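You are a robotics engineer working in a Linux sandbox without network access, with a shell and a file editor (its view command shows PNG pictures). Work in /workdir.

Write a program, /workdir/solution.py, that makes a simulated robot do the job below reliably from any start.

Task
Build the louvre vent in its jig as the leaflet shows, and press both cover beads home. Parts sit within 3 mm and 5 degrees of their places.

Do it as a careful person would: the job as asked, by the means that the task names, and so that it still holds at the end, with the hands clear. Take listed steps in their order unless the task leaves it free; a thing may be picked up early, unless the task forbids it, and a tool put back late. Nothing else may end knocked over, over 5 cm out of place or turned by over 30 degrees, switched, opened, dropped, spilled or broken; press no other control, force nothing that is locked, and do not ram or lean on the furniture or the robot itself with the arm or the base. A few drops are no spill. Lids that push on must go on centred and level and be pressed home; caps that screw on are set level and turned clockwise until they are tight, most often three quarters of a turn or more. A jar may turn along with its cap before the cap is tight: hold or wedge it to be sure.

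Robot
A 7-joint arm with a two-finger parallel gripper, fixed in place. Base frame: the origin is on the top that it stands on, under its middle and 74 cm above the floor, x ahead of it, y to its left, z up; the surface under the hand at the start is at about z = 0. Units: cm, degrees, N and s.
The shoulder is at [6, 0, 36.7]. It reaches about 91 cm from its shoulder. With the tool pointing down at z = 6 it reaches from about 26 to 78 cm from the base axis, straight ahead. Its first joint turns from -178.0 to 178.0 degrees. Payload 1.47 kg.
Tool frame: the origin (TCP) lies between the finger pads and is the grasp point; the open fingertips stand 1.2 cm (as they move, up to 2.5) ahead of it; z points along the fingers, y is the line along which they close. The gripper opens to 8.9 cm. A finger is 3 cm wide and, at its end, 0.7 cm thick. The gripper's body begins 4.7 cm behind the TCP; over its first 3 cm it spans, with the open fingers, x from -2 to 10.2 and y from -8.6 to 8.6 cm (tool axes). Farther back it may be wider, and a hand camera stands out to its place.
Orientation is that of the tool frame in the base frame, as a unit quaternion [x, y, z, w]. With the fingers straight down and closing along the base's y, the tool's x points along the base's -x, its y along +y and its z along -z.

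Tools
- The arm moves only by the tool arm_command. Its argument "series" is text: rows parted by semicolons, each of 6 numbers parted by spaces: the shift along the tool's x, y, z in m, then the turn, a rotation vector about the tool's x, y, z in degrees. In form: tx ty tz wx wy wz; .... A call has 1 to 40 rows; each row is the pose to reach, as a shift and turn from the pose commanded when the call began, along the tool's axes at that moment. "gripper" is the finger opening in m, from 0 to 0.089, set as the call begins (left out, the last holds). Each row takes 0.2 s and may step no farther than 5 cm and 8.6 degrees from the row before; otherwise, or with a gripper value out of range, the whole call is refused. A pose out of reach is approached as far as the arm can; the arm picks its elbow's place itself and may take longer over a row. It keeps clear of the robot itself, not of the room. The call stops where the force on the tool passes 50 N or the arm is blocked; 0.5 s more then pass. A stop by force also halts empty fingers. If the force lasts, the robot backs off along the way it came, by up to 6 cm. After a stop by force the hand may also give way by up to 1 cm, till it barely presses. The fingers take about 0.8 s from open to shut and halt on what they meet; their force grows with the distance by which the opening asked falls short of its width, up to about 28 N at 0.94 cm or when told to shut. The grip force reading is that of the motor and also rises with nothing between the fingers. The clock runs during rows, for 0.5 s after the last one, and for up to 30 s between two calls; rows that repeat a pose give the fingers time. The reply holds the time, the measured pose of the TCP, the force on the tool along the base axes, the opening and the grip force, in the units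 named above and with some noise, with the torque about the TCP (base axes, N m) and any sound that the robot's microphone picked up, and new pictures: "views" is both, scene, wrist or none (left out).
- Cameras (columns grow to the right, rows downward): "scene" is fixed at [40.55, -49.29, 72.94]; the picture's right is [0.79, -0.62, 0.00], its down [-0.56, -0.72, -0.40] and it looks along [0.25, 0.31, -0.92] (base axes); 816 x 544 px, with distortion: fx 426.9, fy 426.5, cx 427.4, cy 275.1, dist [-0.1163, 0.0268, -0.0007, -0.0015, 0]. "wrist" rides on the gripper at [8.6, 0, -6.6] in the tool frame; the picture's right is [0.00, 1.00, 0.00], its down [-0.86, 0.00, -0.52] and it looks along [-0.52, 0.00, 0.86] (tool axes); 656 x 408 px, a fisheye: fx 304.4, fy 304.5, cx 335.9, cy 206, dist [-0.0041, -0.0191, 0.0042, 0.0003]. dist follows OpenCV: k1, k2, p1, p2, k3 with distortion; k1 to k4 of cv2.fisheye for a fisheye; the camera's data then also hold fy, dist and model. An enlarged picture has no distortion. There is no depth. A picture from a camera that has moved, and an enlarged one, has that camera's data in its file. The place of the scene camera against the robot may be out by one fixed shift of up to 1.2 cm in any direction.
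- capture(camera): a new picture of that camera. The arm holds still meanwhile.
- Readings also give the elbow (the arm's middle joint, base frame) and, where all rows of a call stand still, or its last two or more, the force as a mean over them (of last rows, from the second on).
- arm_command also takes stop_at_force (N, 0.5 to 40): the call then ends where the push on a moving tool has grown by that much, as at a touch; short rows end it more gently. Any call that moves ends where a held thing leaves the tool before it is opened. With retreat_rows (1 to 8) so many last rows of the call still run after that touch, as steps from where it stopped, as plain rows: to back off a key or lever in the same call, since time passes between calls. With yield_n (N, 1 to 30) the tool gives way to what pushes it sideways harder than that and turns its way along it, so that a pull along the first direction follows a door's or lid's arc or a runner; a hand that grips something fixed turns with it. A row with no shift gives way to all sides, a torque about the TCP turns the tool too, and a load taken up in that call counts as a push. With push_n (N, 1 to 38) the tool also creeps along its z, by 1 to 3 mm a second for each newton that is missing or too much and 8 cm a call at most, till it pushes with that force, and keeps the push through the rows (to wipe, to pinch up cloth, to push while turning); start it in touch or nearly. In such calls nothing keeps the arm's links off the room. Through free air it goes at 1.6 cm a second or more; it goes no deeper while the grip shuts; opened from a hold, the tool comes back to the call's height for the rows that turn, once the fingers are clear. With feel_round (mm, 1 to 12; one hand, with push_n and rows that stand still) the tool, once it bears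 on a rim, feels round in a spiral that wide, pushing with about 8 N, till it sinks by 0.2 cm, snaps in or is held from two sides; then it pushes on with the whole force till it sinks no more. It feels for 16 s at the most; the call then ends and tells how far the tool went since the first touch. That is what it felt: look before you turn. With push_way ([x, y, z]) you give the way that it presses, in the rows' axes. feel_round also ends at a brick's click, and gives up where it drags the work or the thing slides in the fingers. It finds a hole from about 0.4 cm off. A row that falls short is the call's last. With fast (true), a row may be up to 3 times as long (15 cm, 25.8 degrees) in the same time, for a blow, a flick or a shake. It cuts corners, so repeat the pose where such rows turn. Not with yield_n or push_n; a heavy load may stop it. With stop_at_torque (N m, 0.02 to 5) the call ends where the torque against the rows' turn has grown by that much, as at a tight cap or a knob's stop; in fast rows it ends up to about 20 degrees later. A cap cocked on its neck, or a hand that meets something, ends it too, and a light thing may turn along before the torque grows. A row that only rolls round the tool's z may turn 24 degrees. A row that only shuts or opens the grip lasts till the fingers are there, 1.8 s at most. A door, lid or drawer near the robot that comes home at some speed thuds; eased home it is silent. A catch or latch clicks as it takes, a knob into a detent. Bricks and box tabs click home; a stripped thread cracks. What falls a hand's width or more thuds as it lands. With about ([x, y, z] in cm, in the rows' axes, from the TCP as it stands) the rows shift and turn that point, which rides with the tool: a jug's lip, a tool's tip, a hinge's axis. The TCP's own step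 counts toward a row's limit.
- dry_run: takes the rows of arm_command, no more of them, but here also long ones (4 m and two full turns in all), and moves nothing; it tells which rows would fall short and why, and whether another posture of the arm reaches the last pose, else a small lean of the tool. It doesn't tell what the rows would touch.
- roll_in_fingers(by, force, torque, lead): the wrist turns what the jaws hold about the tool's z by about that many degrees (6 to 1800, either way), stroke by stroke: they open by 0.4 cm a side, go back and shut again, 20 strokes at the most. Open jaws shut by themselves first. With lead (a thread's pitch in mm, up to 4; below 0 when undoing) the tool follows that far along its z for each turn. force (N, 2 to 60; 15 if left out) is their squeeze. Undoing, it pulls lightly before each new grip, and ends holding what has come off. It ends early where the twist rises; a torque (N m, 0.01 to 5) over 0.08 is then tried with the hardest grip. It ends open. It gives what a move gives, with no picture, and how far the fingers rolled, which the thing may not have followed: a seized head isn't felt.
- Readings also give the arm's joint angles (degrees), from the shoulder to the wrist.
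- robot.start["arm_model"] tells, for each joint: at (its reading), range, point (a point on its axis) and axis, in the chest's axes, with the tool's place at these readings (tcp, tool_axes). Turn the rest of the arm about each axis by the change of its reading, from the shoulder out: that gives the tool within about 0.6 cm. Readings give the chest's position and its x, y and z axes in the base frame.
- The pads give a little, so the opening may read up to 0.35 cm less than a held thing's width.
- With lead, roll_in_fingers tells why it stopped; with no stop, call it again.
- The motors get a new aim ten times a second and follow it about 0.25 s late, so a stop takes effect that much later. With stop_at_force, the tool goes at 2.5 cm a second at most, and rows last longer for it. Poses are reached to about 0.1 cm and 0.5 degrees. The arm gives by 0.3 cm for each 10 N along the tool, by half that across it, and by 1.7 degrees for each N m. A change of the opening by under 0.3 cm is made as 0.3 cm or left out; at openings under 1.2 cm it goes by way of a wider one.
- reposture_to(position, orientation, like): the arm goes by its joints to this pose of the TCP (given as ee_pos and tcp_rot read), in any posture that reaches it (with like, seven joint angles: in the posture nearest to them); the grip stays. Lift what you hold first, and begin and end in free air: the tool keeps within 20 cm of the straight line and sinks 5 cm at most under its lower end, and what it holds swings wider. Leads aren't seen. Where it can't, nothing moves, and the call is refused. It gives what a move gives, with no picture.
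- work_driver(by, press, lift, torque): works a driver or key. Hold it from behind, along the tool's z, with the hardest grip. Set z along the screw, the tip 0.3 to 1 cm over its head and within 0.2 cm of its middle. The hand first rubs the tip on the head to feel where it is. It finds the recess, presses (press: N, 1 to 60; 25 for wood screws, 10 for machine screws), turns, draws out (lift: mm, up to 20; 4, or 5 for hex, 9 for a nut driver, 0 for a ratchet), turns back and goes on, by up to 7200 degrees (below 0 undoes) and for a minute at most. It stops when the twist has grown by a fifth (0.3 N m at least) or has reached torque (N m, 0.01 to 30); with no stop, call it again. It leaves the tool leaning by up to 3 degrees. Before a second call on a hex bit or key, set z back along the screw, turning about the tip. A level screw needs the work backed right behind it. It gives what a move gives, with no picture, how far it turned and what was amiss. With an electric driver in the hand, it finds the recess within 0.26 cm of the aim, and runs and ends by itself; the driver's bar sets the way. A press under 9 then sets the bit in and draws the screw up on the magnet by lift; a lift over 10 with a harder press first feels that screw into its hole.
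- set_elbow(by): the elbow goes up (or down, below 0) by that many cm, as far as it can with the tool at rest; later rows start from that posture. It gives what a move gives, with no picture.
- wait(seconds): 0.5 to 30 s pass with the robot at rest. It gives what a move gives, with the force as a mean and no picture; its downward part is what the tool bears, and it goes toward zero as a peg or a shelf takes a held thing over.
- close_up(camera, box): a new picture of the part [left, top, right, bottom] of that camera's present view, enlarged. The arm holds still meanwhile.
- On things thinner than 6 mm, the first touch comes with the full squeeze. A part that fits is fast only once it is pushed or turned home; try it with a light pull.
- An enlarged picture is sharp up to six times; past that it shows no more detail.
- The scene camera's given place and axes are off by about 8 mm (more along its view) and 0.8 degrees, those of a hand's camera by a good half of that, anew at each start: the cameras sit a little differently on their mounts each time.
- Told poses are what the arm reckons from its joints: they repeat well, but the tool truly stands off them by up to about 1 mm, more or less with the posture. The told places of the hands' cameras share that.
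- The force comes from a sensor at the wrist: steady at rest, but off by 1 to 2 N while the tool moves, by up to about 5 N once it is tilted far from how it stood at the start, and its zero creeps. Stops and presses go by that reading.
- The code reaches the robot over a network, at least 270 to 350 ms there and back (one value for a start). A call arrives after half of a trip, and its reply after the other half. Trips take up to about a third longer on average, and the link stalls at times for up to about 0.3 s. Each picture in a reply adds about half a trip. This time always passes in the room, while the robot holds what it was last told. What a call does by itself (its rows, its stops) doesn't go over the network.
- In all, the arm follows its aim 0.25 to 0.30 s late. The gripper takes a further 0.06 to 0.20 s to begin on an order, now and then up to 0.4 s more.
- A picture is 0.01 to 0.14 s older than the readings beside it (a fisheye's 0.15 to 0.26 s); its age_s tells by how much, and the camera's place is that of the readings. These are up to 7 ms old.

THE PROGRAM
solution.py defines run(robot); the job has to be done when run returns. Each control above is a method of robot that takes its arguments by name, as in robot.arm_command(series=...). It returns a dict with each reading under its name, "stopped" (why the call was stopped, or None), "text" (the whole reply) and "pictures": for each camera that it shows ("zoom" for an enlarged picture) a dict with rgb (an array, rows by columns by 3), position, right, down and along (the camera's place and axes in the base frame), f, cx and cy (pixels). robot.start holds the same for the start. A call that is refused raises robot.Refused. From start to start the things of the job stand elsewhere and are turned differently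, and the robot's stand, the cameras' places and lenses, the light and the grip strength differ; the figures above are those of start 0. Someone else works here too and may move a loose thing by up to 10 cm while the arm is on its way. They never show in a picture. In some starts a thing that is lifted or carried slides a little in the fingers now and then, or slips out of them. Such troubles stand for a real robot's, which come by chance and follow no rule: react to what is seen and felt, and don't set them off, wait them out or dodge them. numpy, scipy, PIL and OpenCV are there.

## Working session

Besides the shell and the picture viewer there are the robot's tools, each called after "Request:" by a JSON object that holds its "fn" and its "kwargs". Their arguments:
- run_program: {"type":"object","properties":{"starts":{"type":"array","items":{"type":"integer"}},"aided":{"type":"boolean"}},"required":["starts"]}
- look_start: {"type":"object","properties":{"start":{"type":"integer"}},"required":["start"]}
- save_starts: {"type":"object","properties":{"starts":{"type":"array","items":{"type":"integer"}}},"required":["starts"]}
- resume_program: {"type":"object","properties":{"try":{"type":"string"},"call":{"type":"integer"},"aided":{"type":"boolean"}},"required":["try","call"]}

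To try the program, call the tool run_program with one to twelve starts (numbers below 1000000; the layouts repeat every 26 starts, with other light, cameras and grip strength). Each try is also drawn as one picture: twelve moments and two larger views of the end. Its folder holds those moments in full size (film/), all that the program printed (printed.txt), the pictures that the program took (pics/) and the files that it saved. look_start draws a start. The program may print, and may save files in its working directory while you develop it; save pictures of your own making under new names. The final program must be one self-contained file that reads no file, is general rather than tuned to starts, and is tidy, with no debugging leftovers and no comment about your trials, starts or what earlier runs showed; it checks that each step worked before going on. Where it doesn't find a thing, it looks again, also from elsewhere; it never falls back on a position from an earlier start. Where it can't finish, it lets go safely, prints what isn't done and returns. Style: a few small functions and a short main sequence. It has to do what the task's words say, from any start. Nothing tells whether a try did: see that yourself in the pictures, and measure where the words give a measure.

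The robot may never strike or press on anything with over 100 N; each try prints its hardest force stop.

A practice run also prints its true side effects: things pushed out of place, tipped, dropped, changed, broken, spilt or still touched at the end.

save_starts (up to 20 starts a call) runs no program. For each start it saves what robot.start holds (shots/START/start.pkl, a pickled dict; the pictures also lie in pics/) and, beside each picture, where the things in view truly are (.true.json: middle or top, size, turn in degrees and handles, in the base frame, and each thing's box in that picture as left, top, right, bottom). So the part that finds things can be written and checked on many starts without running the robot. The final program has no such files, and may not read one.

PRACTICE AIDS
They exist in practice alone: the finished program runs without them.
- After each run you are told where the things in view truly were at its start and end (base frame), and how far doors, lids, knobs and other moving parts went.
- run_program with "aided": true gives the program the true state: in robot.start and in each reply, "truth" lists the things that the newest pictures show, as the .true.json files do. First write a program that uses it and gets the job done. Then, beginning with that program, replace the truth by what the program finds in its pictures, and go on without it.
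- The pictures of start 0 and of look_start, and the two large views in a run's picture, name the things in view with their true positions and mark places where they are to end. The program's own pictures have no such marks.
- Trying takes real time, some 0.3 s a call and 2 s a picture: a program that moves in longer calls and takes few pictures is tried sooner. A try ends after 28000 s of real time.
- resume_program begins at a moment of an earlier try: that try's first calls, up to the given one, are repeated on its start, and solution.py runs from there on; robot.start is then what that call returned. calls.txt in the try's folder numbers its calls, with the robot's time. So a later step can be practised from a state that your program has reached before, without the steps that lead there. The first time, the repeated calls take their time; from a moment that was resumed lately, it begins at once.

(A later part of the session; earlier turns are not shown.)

```bash
cd /workdir && cat src/40_scene.py
```

```text
# ---------------------------------------------------------------- the scene

ROUGHLY = np.array([1.0, 0.7, 0.25, 2.0, 1.0, 3.0])
NEARLY = np.array([0.25, 0.25, 0.1, 0.3, 0.3, 0.8])
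CLOSELY = np.array([0.08, 0.08, 0.06, 0.15, 0.15, 0.2])
ROLLS = (0, 45, 90, -45)
EITHER_WAY = [np.eye(4), turn(z=180)]
PLAIN = {shape.name: shape for shape in (PLAIN_SIDE, END, SLAT, BEAD)}


class Part:
    """A part of the kit. It is "loose" (to be looked for), "parked" (in a known spot) or "built in"."""

    def __init__(self, shape, pose=None, state="loose"):
        self.shape, self.pose, self.name, self.state = shape, pose, shape.name, state
        self.mishaps = self.dead_ends = 0

    def boxes(self):
        return moved(self.pose, self.shape.boxes)

    def corners(self, pose=None):
        return apply(self.pose if pose is None else pose, self.shape.corners)

    def footprint(self):
        frame = shift(*self.corners().mean(0)) @ turn(z=heading(self.pose))
        return frame, np.ptp(apply(inv(frame), self.corners()), axis=0)


def joined(parts, frame):
    """The parts as one rigid shape in a frame."""
    shape = Shape("group", None, JIG.size, [], moved(inv(frame), [b for part in parts for b in part.boxes()]))
    poses = [inv(frame) @ part.pose for part in parts]
    shape.samples = np.vstack([part.shape.samples @ pose[:3, :3].T + np.outer([1, 0, 0, 0], pose[:3, 3])
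                               for part, pose in zip(parts, poses)])
    return shape


def face(shape, quarters):
    """The frame of one of a part's four long faces, that face's width and the depth below it."""
    width, depth = np.roll(shape.size[1:], quarters)
    return shift(z=-shape.size[2] / 2) @ turn(x=90 * quarters) @ shift(z=depth / 2), width, depth


def rolled(shape, angle):
    """The turn of a part about the line along its middle."""
    return shift(z=-shape.size[2] / 2) @ turn(x=angle) @ shift(z=shape.size[2] / 2)


def roll_of(pose):
    return np.degrees(np.arctan2(pose[2, 1], pose[2, 2]))


def pegs_seen(views, pose):
    """How much the places of a bead's pegs look like light wood, where they are in sight."""
    total = 0.0
    for view in views:
        tips, top = apply(pose, PEG_TIPS), apply(pose, [(x, 0, -0.5) for x in (-7, -2, 2, 7)])
        shown = ~hidden(view.pose()[:3, 3], tips, view.blockers + moved(pose, BEAD.boxes, 0.15))
        peg, body = (sample(view.image, view.project(points)) for points in (tips, top))
        wooden = (peg[:, 0] - peg[:, 2] > 0.2) & (peg[:, 1] - np.median(body[:, 1]) > 0.25)
        total += (wooden - 0.5) @ shown
    return total


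def recognise(views, fields, part, boxes):
    """The shape and pose of a part that lies about where it is thought to, and the share of its edges found."""
    plain = PLAIN[part.name]
    outline, cover = max((match_outline(views, fields, plain, part.pose @ rolled(plain, roll)) for roll in ROLLS),
                         key=lambda match: match[1])
    if cover <= 0:
        return part.shape, part.pose, 0
    guesses = [outline, part.pose] + [outline @ rolled(plain, roll - roll_of(outline)) for roll in ROLLS]
    pose, share = max((fit(views, plain, guess, [0.3, 0.2, 0.2, 2, 0.5, 0.5], boxes) for guess in guesses),
                      key=lambda found: found[1])
    ways = sorted((pose, pose @ rolled(plain, 180)), key=lambda way: -way[2, 2])
    if part.name == "side":
        fits = [(shape, *fit(views, shape, way @ spin, CLOSELY, boxes))
                for shape in SIDES.values() for way in ways for spin in EITHER_WAY]
        return max(fits, key=lambda found: found[2])
    return plain, max(ways, key=lambda way: pegs_seen(views, way)) if plain is BEAD else ways[0], share


class Scene:
    """What the hand's camera has found out about the bench."""

    def __init__(self, robot, arm):
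        self.robot, self.arm = robot, arm
        self.lens = robot.start["pictures"]["wrist"]
        self.mount, self.error = inv(arm.tcp) @ camera_pose(self.lens), np.eye(4)
        self.fixtures, self.card = STAND + [BENCH], []
        self.parts = [Part(shape) for shape in (PLAIN_SIDE, PLAIN_SIDE, END, END, BEAD, BEAD)]
        self.parts += [Part(SLAT, state="parked") for _ in SLOTS]
        self.jig = self.bench = self.chart = None

    def named(self, name):
        return [part for part in self.parts if part.name == name]

    def boxes(self, *but):
        found = [part for part in self.parts if part.pose is not None and part not in but]
        return self.fixtures + self.card + [b for part in found for b in part.boxes()]

    def look(self, points=None):
        """An enlarged picture that takes in the points."""
        frame, size = [111, 0, 561, 408], np.array(self.lens["rgb"].shape[1::-1])
        if points is not None:
            seen = apply(inv(self.arm.tcp @ self.mount @ self.error), points)
            angles = unit(seen[:, :2] + 1e-9) * np.arctan2(norm(seen[:, :2], axis=1), seen[:, 2])[:, None]
            pixels = np.clip(self.lens["f"] * angles + (self.lens["cx"], self.lens["cy"]), (125, 14), size - (110, 20))
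            frame = [int(v) for v in (*pixels.min(0) - 14, *pixels.max(0) + 14)]
        picture = self.robot.close_up(camera="wrist", box=frame)["pictures"]["zoom"]
        picture["position"] = (self.arm.tcp @ self.mount)[:3, 3]
        blockers = moved(self.arm.tcp, hand_boxes(self.arm.opening)) + moved(np.eye(4), [STAND[0], POLE], 0.3)
        return View(picture, self.error, blockers + self.card)

    def view(self, points, distance=17, but=(), unlike=(), bearing=UP):
        """Looks at the points from a handy place, about in the given bearing and unlike earlier views."""
        goals, penalties = [], []
        for yaw, pitch, more in product(range(0, 360, 30), (-25, 0, 20, 40), (0, 8)):
            goals.append(shift(*points.mean(0)) @ turn(z=yaw) @ DOWN @ turn(y=pitch) @ shift(z=-distance - more))
            camera = goals[-1] @ self.mount
            ray = unit(camera[:3, 3] - points.mean(0))
            penalties.append(3 * hidden(camera[:3, 3], points + 0.3 * UP, self.boxes(*but)).mean()
                             + 8 * (1 - ray @ bearing) + more / 16
                             + sum(max(0, 4 - norm(difference(view.told, camera)[3:]) / 25) for view in unlike))
        for k, posture in self.arm.ranked(goals, penalties):
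            if self.arm.room(posture[None], self.boxes()) > 2.5:
                self.arm.travel(goals[k], posture, self.boxes())
                return self.look(points)
        raise Trouble("there is no place to look from")

    def sweep(self, first):
        """Pictures of the whole bench, from a ring around the robot."""
        views = []
        for bearing in range(first, 115, 26):
            goal = shift(*SHOULDER) @ turn(z=bearing) @ shift(42, 0, 41) @ DOWN @ turn(y=20)
            self.arm.travel(goal, next(self.arm.ranked([goal], [0]))[1], self.boxes())
            views.append(self.look())
        return views

    def find_jig(self, views):
        """Finds the jig, and with it all that is fixed to the bench, and the leaflet."""
        self.bench = bench_tint(views)
        score, jig = Chart(views, self.bench, (30, 8), 60).best("grey", 30, 20.8, 1.2)
        if score < 0.9:
            raise Trouble("the jig is not to be seen")
        jig[2, 3] = 0
        if jig[:2, 1] @ (jig[:2, 3] - SHOULDER) < 0:
            jig = jig @ turn(z=180)
        self.note_jig(fit(views, JIG, jig, [1, 1, 0.2, 0.3, 0.3, 2])[0])
        leaflet, share = fit(views, LEAFLET, self.jig @ shift(-4, 22.7), [5, 1.5, 0.2, 0.3, 0.3, 2.5])
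        self.card = moved(leaflet, LEAFLET.boxes, 0.3)
        if share < 0.25:
            self.card = moved(self.jig @ shift(-4, 22), [(m, h + [8, 0, 0]) for m, h in LEAFLET.boxes])
        for view in views:
            view.blockers += self.card

    def note_jig(self, jig):
        self.jig = shift(*jig[:2, 3]) @ turn(z=heading(jig))
        self.fixtures = STAND + [BENCH] + moved(self.jig, JIG.boxes + RESTS + RACK + [WALL])
        for slat, slot in zip(self.named("slat"), SLOTS):
            slat.pose = self.jig @ slot @ shift(z=SLAT.size[2])

    def calibrate(self, far):
        """Finds the camera's true place on the hand from pictures of the jig from all round."""
        corners, near = rectangle(15, 10.4, 1), []
        for _ in range(5):
            near.append(self.view(apply(self.jig, corners * 1.05), 15, unlike=near))
        seen = [apply(inv(view.pose()) @ fit([view], JIG, self.jig, [0.6, 0.6, 0.6, 0.5, 0.5, 1])[0], corners)
                for view in near]

        def misfit(x):
            true = apply(self.jig @ shift(*x[6:8]) @ turn(z=x[8]), corners)
            return np.r_[np.ravel([apply(view.told @ offset(x[:6]), points) - true
                                   for view, points in zip(near, seen)]), 0.2 * x[:6]]

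        x = least_squares(misfit, np.zeros(9), loss="soft_l1", f_scale=0.1).x
        self.error[:], jig = offset(x[:6]), self.jig @ shift(*x[6:8]) @ turn(z=x[8])
        for _ in range(2):
            jig, share = fit(near + far, JIG, jig, [0.15, 0.15, 0.01, 0.02, 0.02, 0.4], [], [0.5] * 6)
        if share < 0.4:
            raise Trouble("the jig's edges are not clear in the pictures")
        self.note_jig(jig)

    def survey(self):
        """Finds the jig and all the parts; if that fails, it looks again from other places."""
        for first in (-100, -113, -106):
            try:
                views = self.sweep(first)
                self.find_jig(views)
                self.find_loose_parts(views)
                self.calibrate(views)
                return self.find_loose_parts(views)
            except Trouble as trouble:
                print(f"Mishap in looking round: {trouble}.")
        raise Trouble("the jig has not been found")

    def find_loose_parts(self, views):
        """Finds roughly where each loose part lies: standing or on its flank, on the bench or higher up."""
        self.chart = Chart(views, self.bench, (30, 8), 85)
        known = [part for part in self.parts if part.state != "loose"]
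        for part in [part for part in self.parts if part.state == "loose"]:
            plain, best = PLAIN[part.name], (-np.inf, None)
            taken = [other.footprint() for other in known if other.shape.tint == plain.tint]
            for floor, quarters in product((0, 4.8), (0, 1)):
                frame, width, height = face(plain, quarters)
                if best[0] < 1.1:
                    score, top = self.chart.best(plain.tint, plain.size[0], width, floor + max(height, 1.5), taken)
                    best = max(best, (score, top @ inv(frame)), key=lambda match: match[0])
            part.pose = fit(views, plain, best[1], ROUGHLY)[0]
            known.append(part)

    def locate(self, part):
        """Looks closely at a loose part from two sides. If it is not there, searches the bench again."""
        for attempt in range(3):
            if attempt:
                self.find_loose_parts(self.sweep(9 * attempt - 113))
            middle, across = part.corners().mean(0), turn(z=heading(part.pose))[:3, 1]
            points = middle + (part.corners() - middle) * 1.1
            views = [self.view(points, 17 + 2 * attempt, [part], bearing=unit(UP + lean * across))
                     for lean in (-0.5, 0.5)]
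            known = [other.corners() for other in self.parts if other is not part and other.shape.tint == part.shape.tint]
            fields = [likeness(view, self.bench, part.shape.tint, known) for view in views]
            shape, pose, share = recognise(views, fields, part, self.boxes(part))
            if share > 0.7 and clearance(skin(moved(pose, shape.boxes), 1), self.fixtures) > -0.6 - (shape is SLAT):
                part.shape, part.pose = shape, pose
                return
        raise Trouble(f"a {part.name} is not to be found")

    def confirm(self, part):
        """Checks from where the hand stands that a part has not been moved. A slat may have tilted in its slot."""
        views, boxes = [self.look(part.corners())], self.boxes(part)
        pose, share = fit(views, part.shape, part.pose, NEARLY, boxes)
        if part.shape is SLAT and share < 0.85:
            slot = shift(*part.corners().mean(0)[:2], 1.1) @ turn(z=heading(self.jig))
            tilted = [slot @ turn(y=tilt) @ inv(slot) @ part.pose for tilt in (-10, -7, -3.5, 3.5, 7, 10)]
            pose, share = max([(pose, share), *(fit(views, SLAT, guess, 2 * NEARLY, boxes) for guess in tilted)],
                              key=lambda found: found[1])
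        if share < 0.55:
            raise Trouble("it is not where it was")
        part.pose = pose
```

```bash
cd /workdir && cat src/50_plan.py
```

```text
# ---------------------------------------------------------------- where the parts belong

class Place:
    """A part's place in the vent, and the parts that hold it there.

    `way` lists the part's offsets from the place on its way in: just above it, in the mouth,
    and on down. `aside` leads from the first of these to a spot where both are in sight.
    `play` is about how far the part may be off and still go in.
    """

    def __init__(self, pose, mates, way, aside, play=0.12):
        self.pose, self.mates, self.way, self.aside, self.play = pose, mates, way, aside, play

    def entry(self):
        return [shift(*self.aside) @ self.pose @ self.way[0]] + [self.pose @ step for step in self.way]


def hand_of(side):
    return 1 if side.shape is SIDES[1] else -1


def spanning(sides, x, z):
    """The frame midway between the near and the far side, at (x, z) of theirs."""
    near, far = (apply(side.pose, [x, 0, z]) for side in sides)
    return shift(*(near + far) / 2) @ turn(z=heading(sides[0].pose))


def side_place(jig, side):
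    """A side goes in with its left end first, and is led down along the jig's two walls."""
    hand, tilt = hand_of(side), shift(z=-4) @ turn(y=-2) @ shift(z=4)
    way = [shift(0.35, 0.3 * hand, 1.9) @ tilt, shift(0.35, 0.3 * hand, 1.05) @ tilt,
           shift(-0.05, 0.3 * hand, 1.05) @ tilt, shift(-0.05, 0.3 * hand, 0.6),
           shift(-0.02, -0.06 * hand, 0.6), shift(-0.02, -0.04 * hand, -0.03)]
    return Place(jig.pose @ shift(-0.04, -7.12 * hand, 4.8), [jig], way, 4.2 * hand * jig.pose[:3, 1])


def end_place(sides, x):
    return Place(spanning(sides, x, 0) @ turn(z=90), sides, [shift(z=z) for z in (4.3, 3.2, 0)], 0.4 * UP, 0.04)


def slat_place(sides, x):
    """Beside the right end there is no room for the fingers, so that slat is let go early."""
    pose = spanning(sides, x, -1.83) @ turn(y=LEAN) @ shift(z=2.1) @ turn(z=90)
    return Place(pose, sides, [shift(z=z) for z in (5, 3.9, 2.8 * (x == SEATS[0]))], 0.4 * UP)


def bead_place(side):
    way = [shift(z=z) for z in (1.05, 0.5, 0.3)]
    return Place(side.pose @ shift(z=1), [side], way, 4.5 * hand_of(side) * side.pose[:3, 1])


# ---------------------------------------------------------------- planning

# For each kind of part: how deep the fingers may reach down it, and where along it (toward
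# the camera) they may take it. The best comes first.
GRIPS = {"side": ((2.4, 1.7), (0, -3, 3, -6, 6)), "end": ((2.4, 1.7), (1, -1, 3.5, -3.5)),
         "slat": ((1.55, 1.1), (1, -1, 3, -3, 4.5, -4.5)), "bead": ((1.1, 0.75), (PEG, 7.5, 0, -PEG, -7.5))}
PITCHES = range(-45, 46, 15)
CARRY_HEIGHT = 11.5


def sine(angle):
    return abs(np.sin(np.radians(angle)))


def upper_face(part):
    """Which of the long faces is up; a bead that leans on its pegs counts as lying on its edge."""
    return max((0, 1, -1, 2), key=lambda k: (part.pose @ face(part.shape, k)[0])[2, 2] + 0.25 * (k % 2))


def symmetries(shape):
    """The turns after which a part fits its place as before."""
    spins = EITHER_WAY[:1 if shape.name == "side" else 2]
    return spins + [spin @ rolled(shape, 180) for spin in spins if shape in (END, SLAT)]


class Hold:
    """A way to hold a part from one face: the tool's pose in its frame, before (`reach`) and after (`grasp`) shutting."""

    def __init__(self, shape, quarters, flip, depth, along, pitch, lean, spin):
        depths, places = GRIPS[shape.name]
        frame, self.width, height = face(shape, quarters)
        self.penalty = (abs(along - places[0]) / 4 + (pitch / (15 if height < 1.5 else 25)) ** 2
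                        + abs(lean) / 8 + 1.5 * (depth < depths[0]))
        self.margin = 0.2 if height > 0.8 else -0.05
        depth -= (1.5 if height < 1.5 else 0.5) * sine(pitch)
        if quarters:
            depth = min(depth + 0.3, height - max(0.08, self.margin + 0.05) - 1.5 * sine(pitch))
        tip = frame @ turn(z=flip) @ shift(along, 0, -depth)
        tool = DOWN @ turn(y=pitch) @ shift(z=-fingertip(self.width))
        in_slot = shape is SLAT and not quarters  # there it tilts till it lies flat on the pads
        pivot = (3.4 - depth) * in_slot
        self.reach = spin @ tip @ shift(z=-pivot) @ turn(x=lean) @ shift(z=pivot) @ tool
        self.grasp = tip @ turn(x=0 if in_slot else lean / 2) @ tool
        self.slack, self.bite = (depth + pivot) * sine(lean), depth + sine(pitch) - self.width / 2 * sine(lean)
        self.back = apply(turn(y=-pitch), -UP)
        doubt = abs(lean) * (not in_slot) * np.array([0, 0.015, 0.01, 0.35, 0, 0])
        self.doubt, self.axes = doubt, [0, 2, 1, 3, 5, 4] if quarters % 2 else list(range(6))

    def withdrawn(self, tool, distance):
        """The tool's pose drawn back from the face."""
        return tool @ shift(*distance * self.back)


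def holds(part, quarters, leans, spins):
    """The holds on a face that get enough of the part, and come neither from below nor lying over."""
    depths, places = GRIPS[part.name]
    places = [along for along in places if not (quarters % 2 and abs(along) == PEG)]
    choices = [Hold(part.shape, quarters, *choice) for choice in product((0, 180), depths, places, PITCHES, leans, spins)]
    return [hold for hold in choices for upward in [part.pose[2] @ hold.reach]
            if hold.bite > 0.25 and abs(upward[1]) < 0.85 and upward[2] < 0.1]


def raised(pose, part):
    """The part's pose lifted to the carrying height."""
    return shift(z=max(0, CARRY_HEIGHT - part.corners(pose)[:, 2].min())) @ pose


def exits(part, boxes):
    """Ways for a part from where it lies to the carrying height: straight up, or out sideways first."""
    low = shift(z=2.1) @ part.pose
    ways = [[low, raised(low, part)]]
    for distance, angle in product((3, 6, 9, 13), range(0, 360, 45)):
        out = shift(*apply(turn(z=heading(low) + angle), [distance, 0, 0])) @ low
        ways.append([low, out, raised(out, part)])
    points = skin(part.shape.boxes, 1.0)
    for way in ways:
        if clearance(np.array([apply(p, points) for p in path(way, 1.0)]), boxes) > 0.3:
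            yield [part.pose] + way


class Plan:
    """How to take a part, and the way on which it is put down again.

    `entries` are the ways to choose from, each a list of the part's poses, with a penalty.
    After mishaps with the part, chance has a say, so that a bad choice is not made again and again.
    """

    def __init__(self, arm, scene, part, choices, entries):
        self.arm, self.part, self.boxes = arm, part, scene.boxes(part)
        self.exits = list(islice(exits(part, self.boxes), 4))
        if choices and entries and self.exits:
            postures, costs = arm.kinematics.postures([part.pose @ hold.reach for hold in choices])
            costs = costs[:, 0] + [hold.penalty + arm.random.uniform(0, part.mishaps / 2) for hold in choices]
            if len(entries) == 1:
                costs += arm.kinematics.postures([entries[0][0][-1] @ hold.grasp for hold in choices])[1][:, 0]
            for k in np.argsort(costs)[:np.isfinite(costs).sum()]:
                self.hold = choices[k]
                if self.can_pick(postures[k]) and self.can_place(entries):
                    return
        raise NoWay(f"there is no way to take the {part.name} from where it lies")

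    def can_pick(self, postures):
        hold, tool = self.hold, self.part.pose @ self.hold.reach
        if clearance(apply(inv(hold.grasp), skin(self.part.shape.boxes, 1)), BODY) < 0.6:
            return False
        for gap in (0.7, 0.35):
            self.opening = hold.width + 2 * (gap + hold.slack)
            self.pick_posture = self.passable([tool, hold.withdrawn(tool, 8)], postures, self.opening, hold.margin)
            for way in self.exits if self.pick_posture is not None else []:
                self.exit = [pose @ hold.reach for pose in way]
                if self.passable(self.exit, [self.pick_posture], hold.width, hold.margin) is not None:
                    return True
        return False

    def can_place(self, entries):
        grasp, opening = self.hold.grasp, self.hold.width + 0.7
        entries = [(entry, penalty) for entry, penalty in entries if self.free([entry[-1] @ grasp], opening, 0)]
        if entries:
            postures, costs = self.arm.kinematics.postures([entry[-1] @ grasp for entry, _ in entries])
            costs = costs[:, 0] + [penalty for _, penalty in entries]
            for k in np.argsort(costs)[:np.isfinite(costs).sum()]:
                self.entry = [raised(entries[k][0][0], self.part), *entries[k][0]]
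                way = [pose @ grasp for pose in self.entry[::-1]]
                self.place_posture = self.passable([self.hold.withdrawn(way[0], 8), *way], postures[k], opening, 0)
                if self.place_posture is not None:
                    return True
        return False

    def free(self, poses, opening, margin):
        points = hand_skin(round(opening, 1))
        return all(clearance(apply(pose, points), self.boxes) >= margin for pose in poses)

    def passable(self, way, postures, opening, margin):
        """The arm's posture at the end of a way of the tool, or None if it cannot go that way."""
        if self.free(path(way), opening, margin):
            for posture in postures:
                followed = self.arm.kinematics.follow(posture, path(way))
                if followed is not None and self.arm.limb_room(followed, self.boxes).min() > 0.5:
                    return followed[-1]


def plan_to_place(arm, scene, part, place):
    """A plan that takes a part by its top straight to its place."""
    leans = (0, -7, 7, -13, 13) if part.shape is SLAT else (0,)
    choices = [] if part.shape is BEAD and upper_face(part) else holds(part, 0, leans, symmetries(part.shape))
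    return Plan(arm, scene, part, choices, [(place.entry(), 0)])


def perches(scene, part, length, width):
    """Where a part may be put down for a new grip: frames under the middle of a free patch of this size.

    A slat goes in the rack. A bead needs room for its pegs: it goes on the vent's ends, on its sides or on the rests.
    """
    patch = skin([box(-length / 2, length / 2, -width / 2, width / 2, 0.2, 14)], 1)
    if part.shape is SLAT:
        patch, play = skin([box(-length / 2, length / 2, -1, 1, 1.4, 14)], 0.5), (12.4 - length) / 2
        frames = [scene.jig @ slot @ shift(along) for slot in SLOTS for along in ((-play, 0, play) if play > 0 else (0,))]
    elif part.shape is BEAD:
        slope = 4 * any(bead.state == "built in" for bead in scene.named("bead"))
        frames = [shift(-0.3, across, 4.8) for across in (-2.5, 0, 2.5)]
        frames += [shift(at, 8.2, 4.8) @ turn(x=-slope) @ shift(y=across - 8.2) @ turn(z=90)
                   for at in (-8.8, *SEATS - 0.3) for across in (-4.3, 0, 4.3)]
        frames += [shift(at, 5, 1.1) @ turn(z=90) for at in (-38.5, -36.5, -34.5)]
        frames = [scene.jig @ frame for frame in frames if norm((scene.jig @ frame)[:2, 3] - SHOULDER) < 60]
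    else:
        frames = [shift(*SHOULDER) @ turn(z=bearing) @ shift(reach) @ turn(z=yaw) for bearing, reach, yaw
                  in product(range(-100, 101, 10), (30, 38, 46, 54), range(0, 180, 90 if length > width else 45))]
        frames = [frame for frame in frames if scene.chart.bare(apply(frame, patch))]
    boxes = scene.boxes(part)
    return [frame @ spin for frame in frames if clearance(apply(frame, patch), boxes) > 0 for spin in EITHER_WAY]


def descent(pose, penalty, scene):
    return [shift(z=1.6) @ pose, pose], penalty + norm(pose[:2, 3] - scene.jig[:2, 3]) / 40


def plan_to_perch(arm, scene, part):
    """A plan that puts a part down upright within easy reach; a bead that has rolled over, a quarter turn nearer to that.

    It may be let go leaning on an edge, so little that it settles on the face beside it.
    """
    bead = part.shape is BEAD
    up, entries = upper_face(part) * bead, []
    frames = perches(scene, part, *part.shape.size[:2] + ((0, 1.8) if bead else (2, 7)))
    for quarters in (1, -1) if up == 2 else (0,):
        frame, width, depth = face(part.shape, quarters)
        tipping = np.degrees(np.arctan2(width, depth))
        for perch, share in product(frames, (-0.75, -0.55, 0.55, 0.75) if up else (0,)):
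            edge = np.copysign(width / 2, share)
            pose = perch @ shift(y=-edge) @ turn(x=share * tipping) @ shift(0, edge, depth) @ inv(frame)
            entries.append(descent(pose, abs(share) * 3, scene))
    return Plan(arm, scene, part, holds(part, up, range(-24, 25, 8), symmetries(part.shape)[::2]), entries)


def plan_to_stand(arm, scene, part):
    """A plan that stands a fallen part on its end, with its top face turned where the hand can take it."""
    (length, _, height), patch = part.shape.size, 4 if part.shape is SLAT else 14
    frames = sorted(perches(scene, part, patch, patch), key=lambda frame: norm(frame[:2, 3] - scene.jig[:2, 3]))[:300]
    if not frames:
        raise NoWay(f"there is no room to stand the {part.name} up")
    regrips = [frame @ shift(z=length / 2 + 3.5) @ turn(y=60) @ DOWN @ turn(z=180) for frame in frames]
    postures, costs = arm.kinematics.postures(regrips)
    costs = np.minimum(costs[:, 0], 9) + 9 * (arm.room(postures[:, 0], scene.boxes(part)) < 1.5)
    entries = [descent(frames[k] @ shift(z=length / 2) @ turn(y=90) @ spin @ shift(z=height / 2), costs[k], scene)
               for k in np.argsort(costs)[:100] for spin in EITHER_WAY]
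    return Plan(arm, scene, part, holds(part, upper_face(part), (0, -10, 10), EITHER_WAY[:1]), entries)
```

```bash
cd /workdir && cat src/60_work.py src/70_main.py
```

```text
# ---------------------------------------------------------------- handling the parts

IN_HAND = np.array([0.12, 0.08, 0.08, 0.15, 0.4, 0.25])
SLIDING = np.array([0.4, 0.08, 0.4, 0.2, 3, 0.25])
IN_PLACE = np.array([0.12, 0.12, 0.12, 0.2, 0.2, 0.2])
DITHER = np.array([(0, 0), (0, 0), (1, 0), (-1, 0), (0, 1), (0, -1), (1.5, 0.5), (-1.5, -0.5), (0, 2), (0, -2)])


class Fitter:
    """Takes parts and puts them in their places. `held` is the part's pose in the hand, while there is one."""

    def __init__(self, arm, scene):
        self.arm, self.scene = arm, scene
        self.plan = self.held = None

    def build_in(self, parts, place_for):
        """Brings one of the parts to its place. After a mishap it looks for the part and begins anew."""
        snaps = self.arm.snaps
        for _ in range(14):
            part = min((part for part in parts if part.state != "built in"), key=lambda part: part.dead_ends)
            try:
                self.let_go()
                if part.state == "loose":
                    self.scene.locate(part)
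                self.bring(part, place_for(part))
            except Trouble as trouble:
                print(f"Mishap with a part ({part.name}): {trouble}.")
                part.state = "built in" if part.shape is BEAD and self.arm.snaps > snaps else "loose"
                part.mishaps, part.dead_ends = part.mishaps + 1, part.dead_ends + isinstance(trouble, NoWay)
            if part.state == "built in":
                return
        raise Trouble(f"a part ({part.name}) could not be put in its place")

    def bring(self, part, place):
        """Puts a part in its place or, if it cannot be taken for that, down for a better grip."""
        try:
            plan = plan_to_place(self.arm, self.scene, part, place)
        except NoWay:
            return self.regrip(part)
        snaps = self.arm.snaps
        self.pick(plan)
        self.insert(place)
        self.settle(part, place)
        if part.shape is BEAD:
            self.press_home(part, snaps)
        part.state = "built in"

    def regrip(self, part):
        try:
            plan, state = plan_to_perch(self.arm, self.scene, part), "loose"
        except NoWay:
            if part.shape is BEAD:
                raise
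            plan, state = plan_to_stand(self.arm, self.scene, part), "parked"
        self.pick(plan)
        self.put_down()
        part.state = state

    def pick(self, plan):
        arm, scene, part, hold = self.arm, self.scene, plan.part, plan.hold
        arm.grip(plan.opening)
        arm.travel(hold.withdrawn(part.pose @ hold.reach, 8), plan.pick_posture, scene.boxes())
        scene.confirm(part)
        goal, self.plan = part.pose @ hold.reach, plan
        if arm.touch([hold.withdrawn(goal, 4), goal], spacing=0.5) > 0.3:
            arm.move(hold.withdrawn(arm.aim, 5))
            raise Trouble("the fingers met something on their way down")
        arm.grip(0)
        self.held = inv(hold.grasp)
        if not -0.45 < arm.opening - hold.width < 0.15 + hold.slack:
            self.release()
            raise Trouble("the fingers did not close on it")
        arm.load = moved(self.held, part.shape.boxes)
        plan.exit = [shift(*(goal - plan.exit[0])[:3, 3]) @ pose for pose in plan.exit]
        arm.move(*plan.exit[1:])

    def holding(self):
        return self.held is not None and self.arm.opening > self.plan.hold.width - 0.45

    def check_grip(self):
        self.arm.rest()
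        if not self.holding():
            raise Trouble("it has slipped out of the fingers")

    def carry(self):
        """Takes the held part to the beginning of its way down."""
        arm, plan = self.arm, self.plan
        self.check_grip()
        arm.travel(plan.entry[0] @ plan.hold.grasp, plan.place_posture, self.scene.boxes(plan.part))
        self.check_grip()

    def measure_held(self, views):
        """Finds how the part sits in the fingers, in which it may have slid."""
        shape, hold, guess = self.plan.part.shape, self.plan.hold, self.arm.tcp @ self.held
        firm = fit(views, shape, guess, (IN_HAND + hold.doubt)[hold.axes])
        slid = refit(views, shape, guess, (SLIDING + hold.doubt)[hold.axes], self.scene.bench)
        pose, share = slid if slid[1] > firm[1] + 0.06 else firm
        if share < 0.5:
            raise Trouble("the picture does not show it clearly in the fingers")
        self.held = inv(self.arm.tcp) @ pose

    def release(self):
        arm, plan = self.arm, self.plan
        plan.part.pose, arm.load, self.held = arm.tcp @ self.held, [], None
        arm.grip(max(arm.opening, plan.hold.width + plan.hold.slack) + 0.7)
        arm.move(plan.hold.withdrawn(arm.aim, 8))

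    def put_down(self):
        """Sets the held part on the perch of its plan."""
        arm = self.arm
        self.carry()
        self.measure_held([self.scene.look()])
        for miss in (0, 0.22, -0.22, 0.45, -0.45):
            above, down = (pose @ shift(y=miss) @ inv(self.held) for pose in self.plan.entry[1:])
            arm.touch([shift(z=0.5) @ above, above], spacing=0.5)
            short = arm.touch([shift(z=-0.6) @ down], 5 if self.plan.part.shape is SLAT else 3, 0.12)
            self.check_grip()
            if short < 1.2:
                return self.release()
            arm.move(above)
        raise Trouble("it cannot be put down")

    def let_go(self):
        """Puts back what the hand holds and raises the hand."""
        arm, plan = self.arm, self.plan
        arm.rest()
        if self.holding():
            arm.move(shift(z=max(0, plan.entry[0][2, 3] - (arm.aim @ self.held)[2, 3])) @ arm.aim)
            arm.travel(plan.exit[-1], plan.pick_posture, self.scene.boxes(plan.part))
            arm.touch(plan.exit[-2::-1])
            self.release()
        elif self.held is not None:
            pose = arm.tcp @ self.held
            plan.part.pose = shift(*pose[:2, 3], plan.part.shape.size[2]) @ turn(z=heading(pose))
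            arm.load, self.held = [], None
        if arm.aim[2, 3] < 14:
            arm.touch([shift(z=14.5 - arm.aim[2, 3]) @ arm.aim], spacing=0.5)

    def seat_seen(self, views, part, place, boxes):
        """The place as the views show it, from the parts that make it."""
        others = [b for other in self.scene.parts if other not in (part, *place.mates) for b in other.boxes()]
        return fit(views, joined(place.mates, place.pose), place.pose, IN_PLACE, others + boxes)

    def sight(self, place):
        """Looks at the held part and at its place from one spot; gives the place as seen."""
        arm, scene, part = self.arm, self.scene, self.plan.part
        self.check_grip()
        views = [scene.look()]
        if part.shape is END:
            views.append(scene.look(apply(arm.tcp @ self.held, rectangle(6.7, 2, 0))))
        self.measure_held(views)
        seat, share = self.seat_seen(views, part, place, moved(arm.tcp @ self.held, part.shape.boxes))
        if share < 0.5:
            raise Trouble("the picture does not show its place clearly")
        return seat

    def insert(self, place):
        """Leads the held part into its place and lets it go; where it catches, it takes aim anew."""
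        arm = self.arm
        self.carry()
        for miss in DITHER:
            arm.move(place.entry()[0] @ inv(self.held))
            seat = self.sight(place) @ shift(*place.play * miss)
            hover, mouth, *down = (seat @ step @ inv(self.held) for step in place.way)
            arm.move(self.plan.hold.withdrawn(hover, 0.3) @ turn(z=0.7), hover)
            if arm.touch([mouth], 5, 0.15) < 0.3:
                if arm.touch(down, 15, 0.2) < 0.35:
                    self.check_grip()
                    return self.release()
            self.check_grip()
            arm.move(hover)
        raise Trouble("it does not go in")

    def deviation(self, part, place):
        """How far a part that has been let go stands off its place."""
        self.arm.rest()
        views = [self.scene.look(part.corners(place.pose))]
        seat = self.seat_seen(views, part, place, moved(place.pose, part.shape.boxes))[0]
        fits = [fit(views, part.shape, seat @ shift(z=z), IN_PLACE, self.scene.boxes(part))
                for z in np.arange(0, place.way[-1][2, 3] + 0.7, 0.45)]
        pose, share = max(fits, key=lambda found: found[1])
        off = difference(seat, pose)
        if share < 0.5 or abs(off[:2]).max() > 0.3:
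            raise Trouble("it has not stayed in its place")
        return off[2]

    def settle(self, part, place):
        """Checks that a part is down in its place, and pushes it on if it has stopped short."""
        for force in (8, 14, 20, 26):
            proud = self.deviation(part, place)
            part.pose = place.pose
            if proud < (0.4 if part.shape is BEAD else 0.22):
                return
            if part.shape is BEAD:
                break
            self.push_on(place, proud, force)
        raise Trouble("it does not go all the way down")

    def fingertips_over(self, spot, height):
        """Brings the shut fingertips above a spot on a part, or a little along it; gives the tool's pose on it."""
        arm, goals, penalties = self.arm, [], []
        for along, flip, pitch, lean in product((0, -3, 3), (0, 180), PITCHES, (0, -15, 15, -30, 30)):
            tip = spot @ shift(along, 0, 1.5 * sine(pitch) + 0.7 * sine(lean)) @ turn(z=flip)
            goals.append(tip @ turn(x=lean) @ DOWN @ turn(y=pitch) @ shift(z=-fingertip(0)))
            penalties.append((pitch / 20) ** 2 + abs(lean) / 6 + abs(along) * 1.5)
        arm.grip(0)
        for k, posture in arm.ranked([shift(z=height) @ goal for goal in goals], penalties):
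            if arm.room(posture[None], self.scene.boxes()) > 1 and arm.kinematics.follow(posture, [goals[k]]) is not None:
                arm.travel(shift(z=height) @ goals[k], posture, self.scene.boxes())
                return goals[k]
        raise Trouble("the fingertips cannot get there")

    def push_on(self, place, proud, force):
        """Pushes a part that stands proud along its way in, with the fingertips on its top."""
        arm, axis = self.arm, place.pose[:3, 2]
        top = place.pose[:3, 3] + 0.3 * abs(place.pose[2, 1]) * UP
        goal = self.fingertips_over(shift(*top) @ turn(z=heading(place.pose)), proud + 4)
        arm.move(shift(*(proud + 0.3) * axis + 0.3 * UP) @ goal)
        arm.touch([shift(*proud * axis) @ goal, shift(*-0.2 * axis) @ goal], force, 0.15)
        arm.move(shift(z=9) @ arm.aim)
        arm.grip(3)

    def press_home(self, bead, snaps):
        """Presses a bead over both its pegs, harder each round, until it has been heard to snap."""
        arm = self.arm
        for deeper in (0, 0.15, 0.3):
            for x in (PEG, -PEG):
                goal = self.fingertips_over(bead.pose @ shift(x), 3)
                if not 0.12 < arm.touch([shift(z=-0.3) @ goal], 5) < 0.85:
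                    raise Trouble("the fingertips do not feel it in its place")
                arm.push(-UP, 38)
                if deeper:
                    arm.line([shift(z=-deeper) @ arm.aim], 0.05)
                arm.move(shift(z=3) @ goal)
            if arm.snaps > snaps:
                return
        raise Trouble("it has not snapped home")


# ---------------------------------------------------------------- the job

def build(scene, fitter):
    """The leaflet's steps: the sides, the ends, the slats from right to left, the beads."""
    for _ in range(2):
        fitter.build_in(scene.named("side"), lambda side: side_place(Part(JIG, scene.jig), side))
    sides = sorted(scene.named("side"), key=hand_of, reverse=True)
    for x in (SOCKET, -SOCKET):
        fitter.build_in(scene.named("end"), lambda _: end_place(sides, x))
    for x in SEATS:
        fitter.build_in(scene.named("slat"), lambda _: slat_place(sides, x))
    for bead in scene.named("bead"):
        scene.locate(bead)
    beads = sorted(scene.named("bead"), key=lambda bead: bead.pose[2, 2])
    for side in sides:
        fitter.build_in(beads, lambda _: bead_place(side))


def run(robot):
    arm = Arm(robot)
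    scene = Scene(robot, arm)
    fitter = Fitter(arm, scene)
    try:
        scene.survey()
        build(scene, fitter)
        print("The vent is built and both beads have snapped home.")
    except Trouble as trouble:
        left = ", ".join(part.name for part in scene.parts if part.state != "built in")
        print(f"The vent is not finished: {trouble}. Not built in: {left}.")
    with suppress(Trouble):
        fitter.let_go()
```

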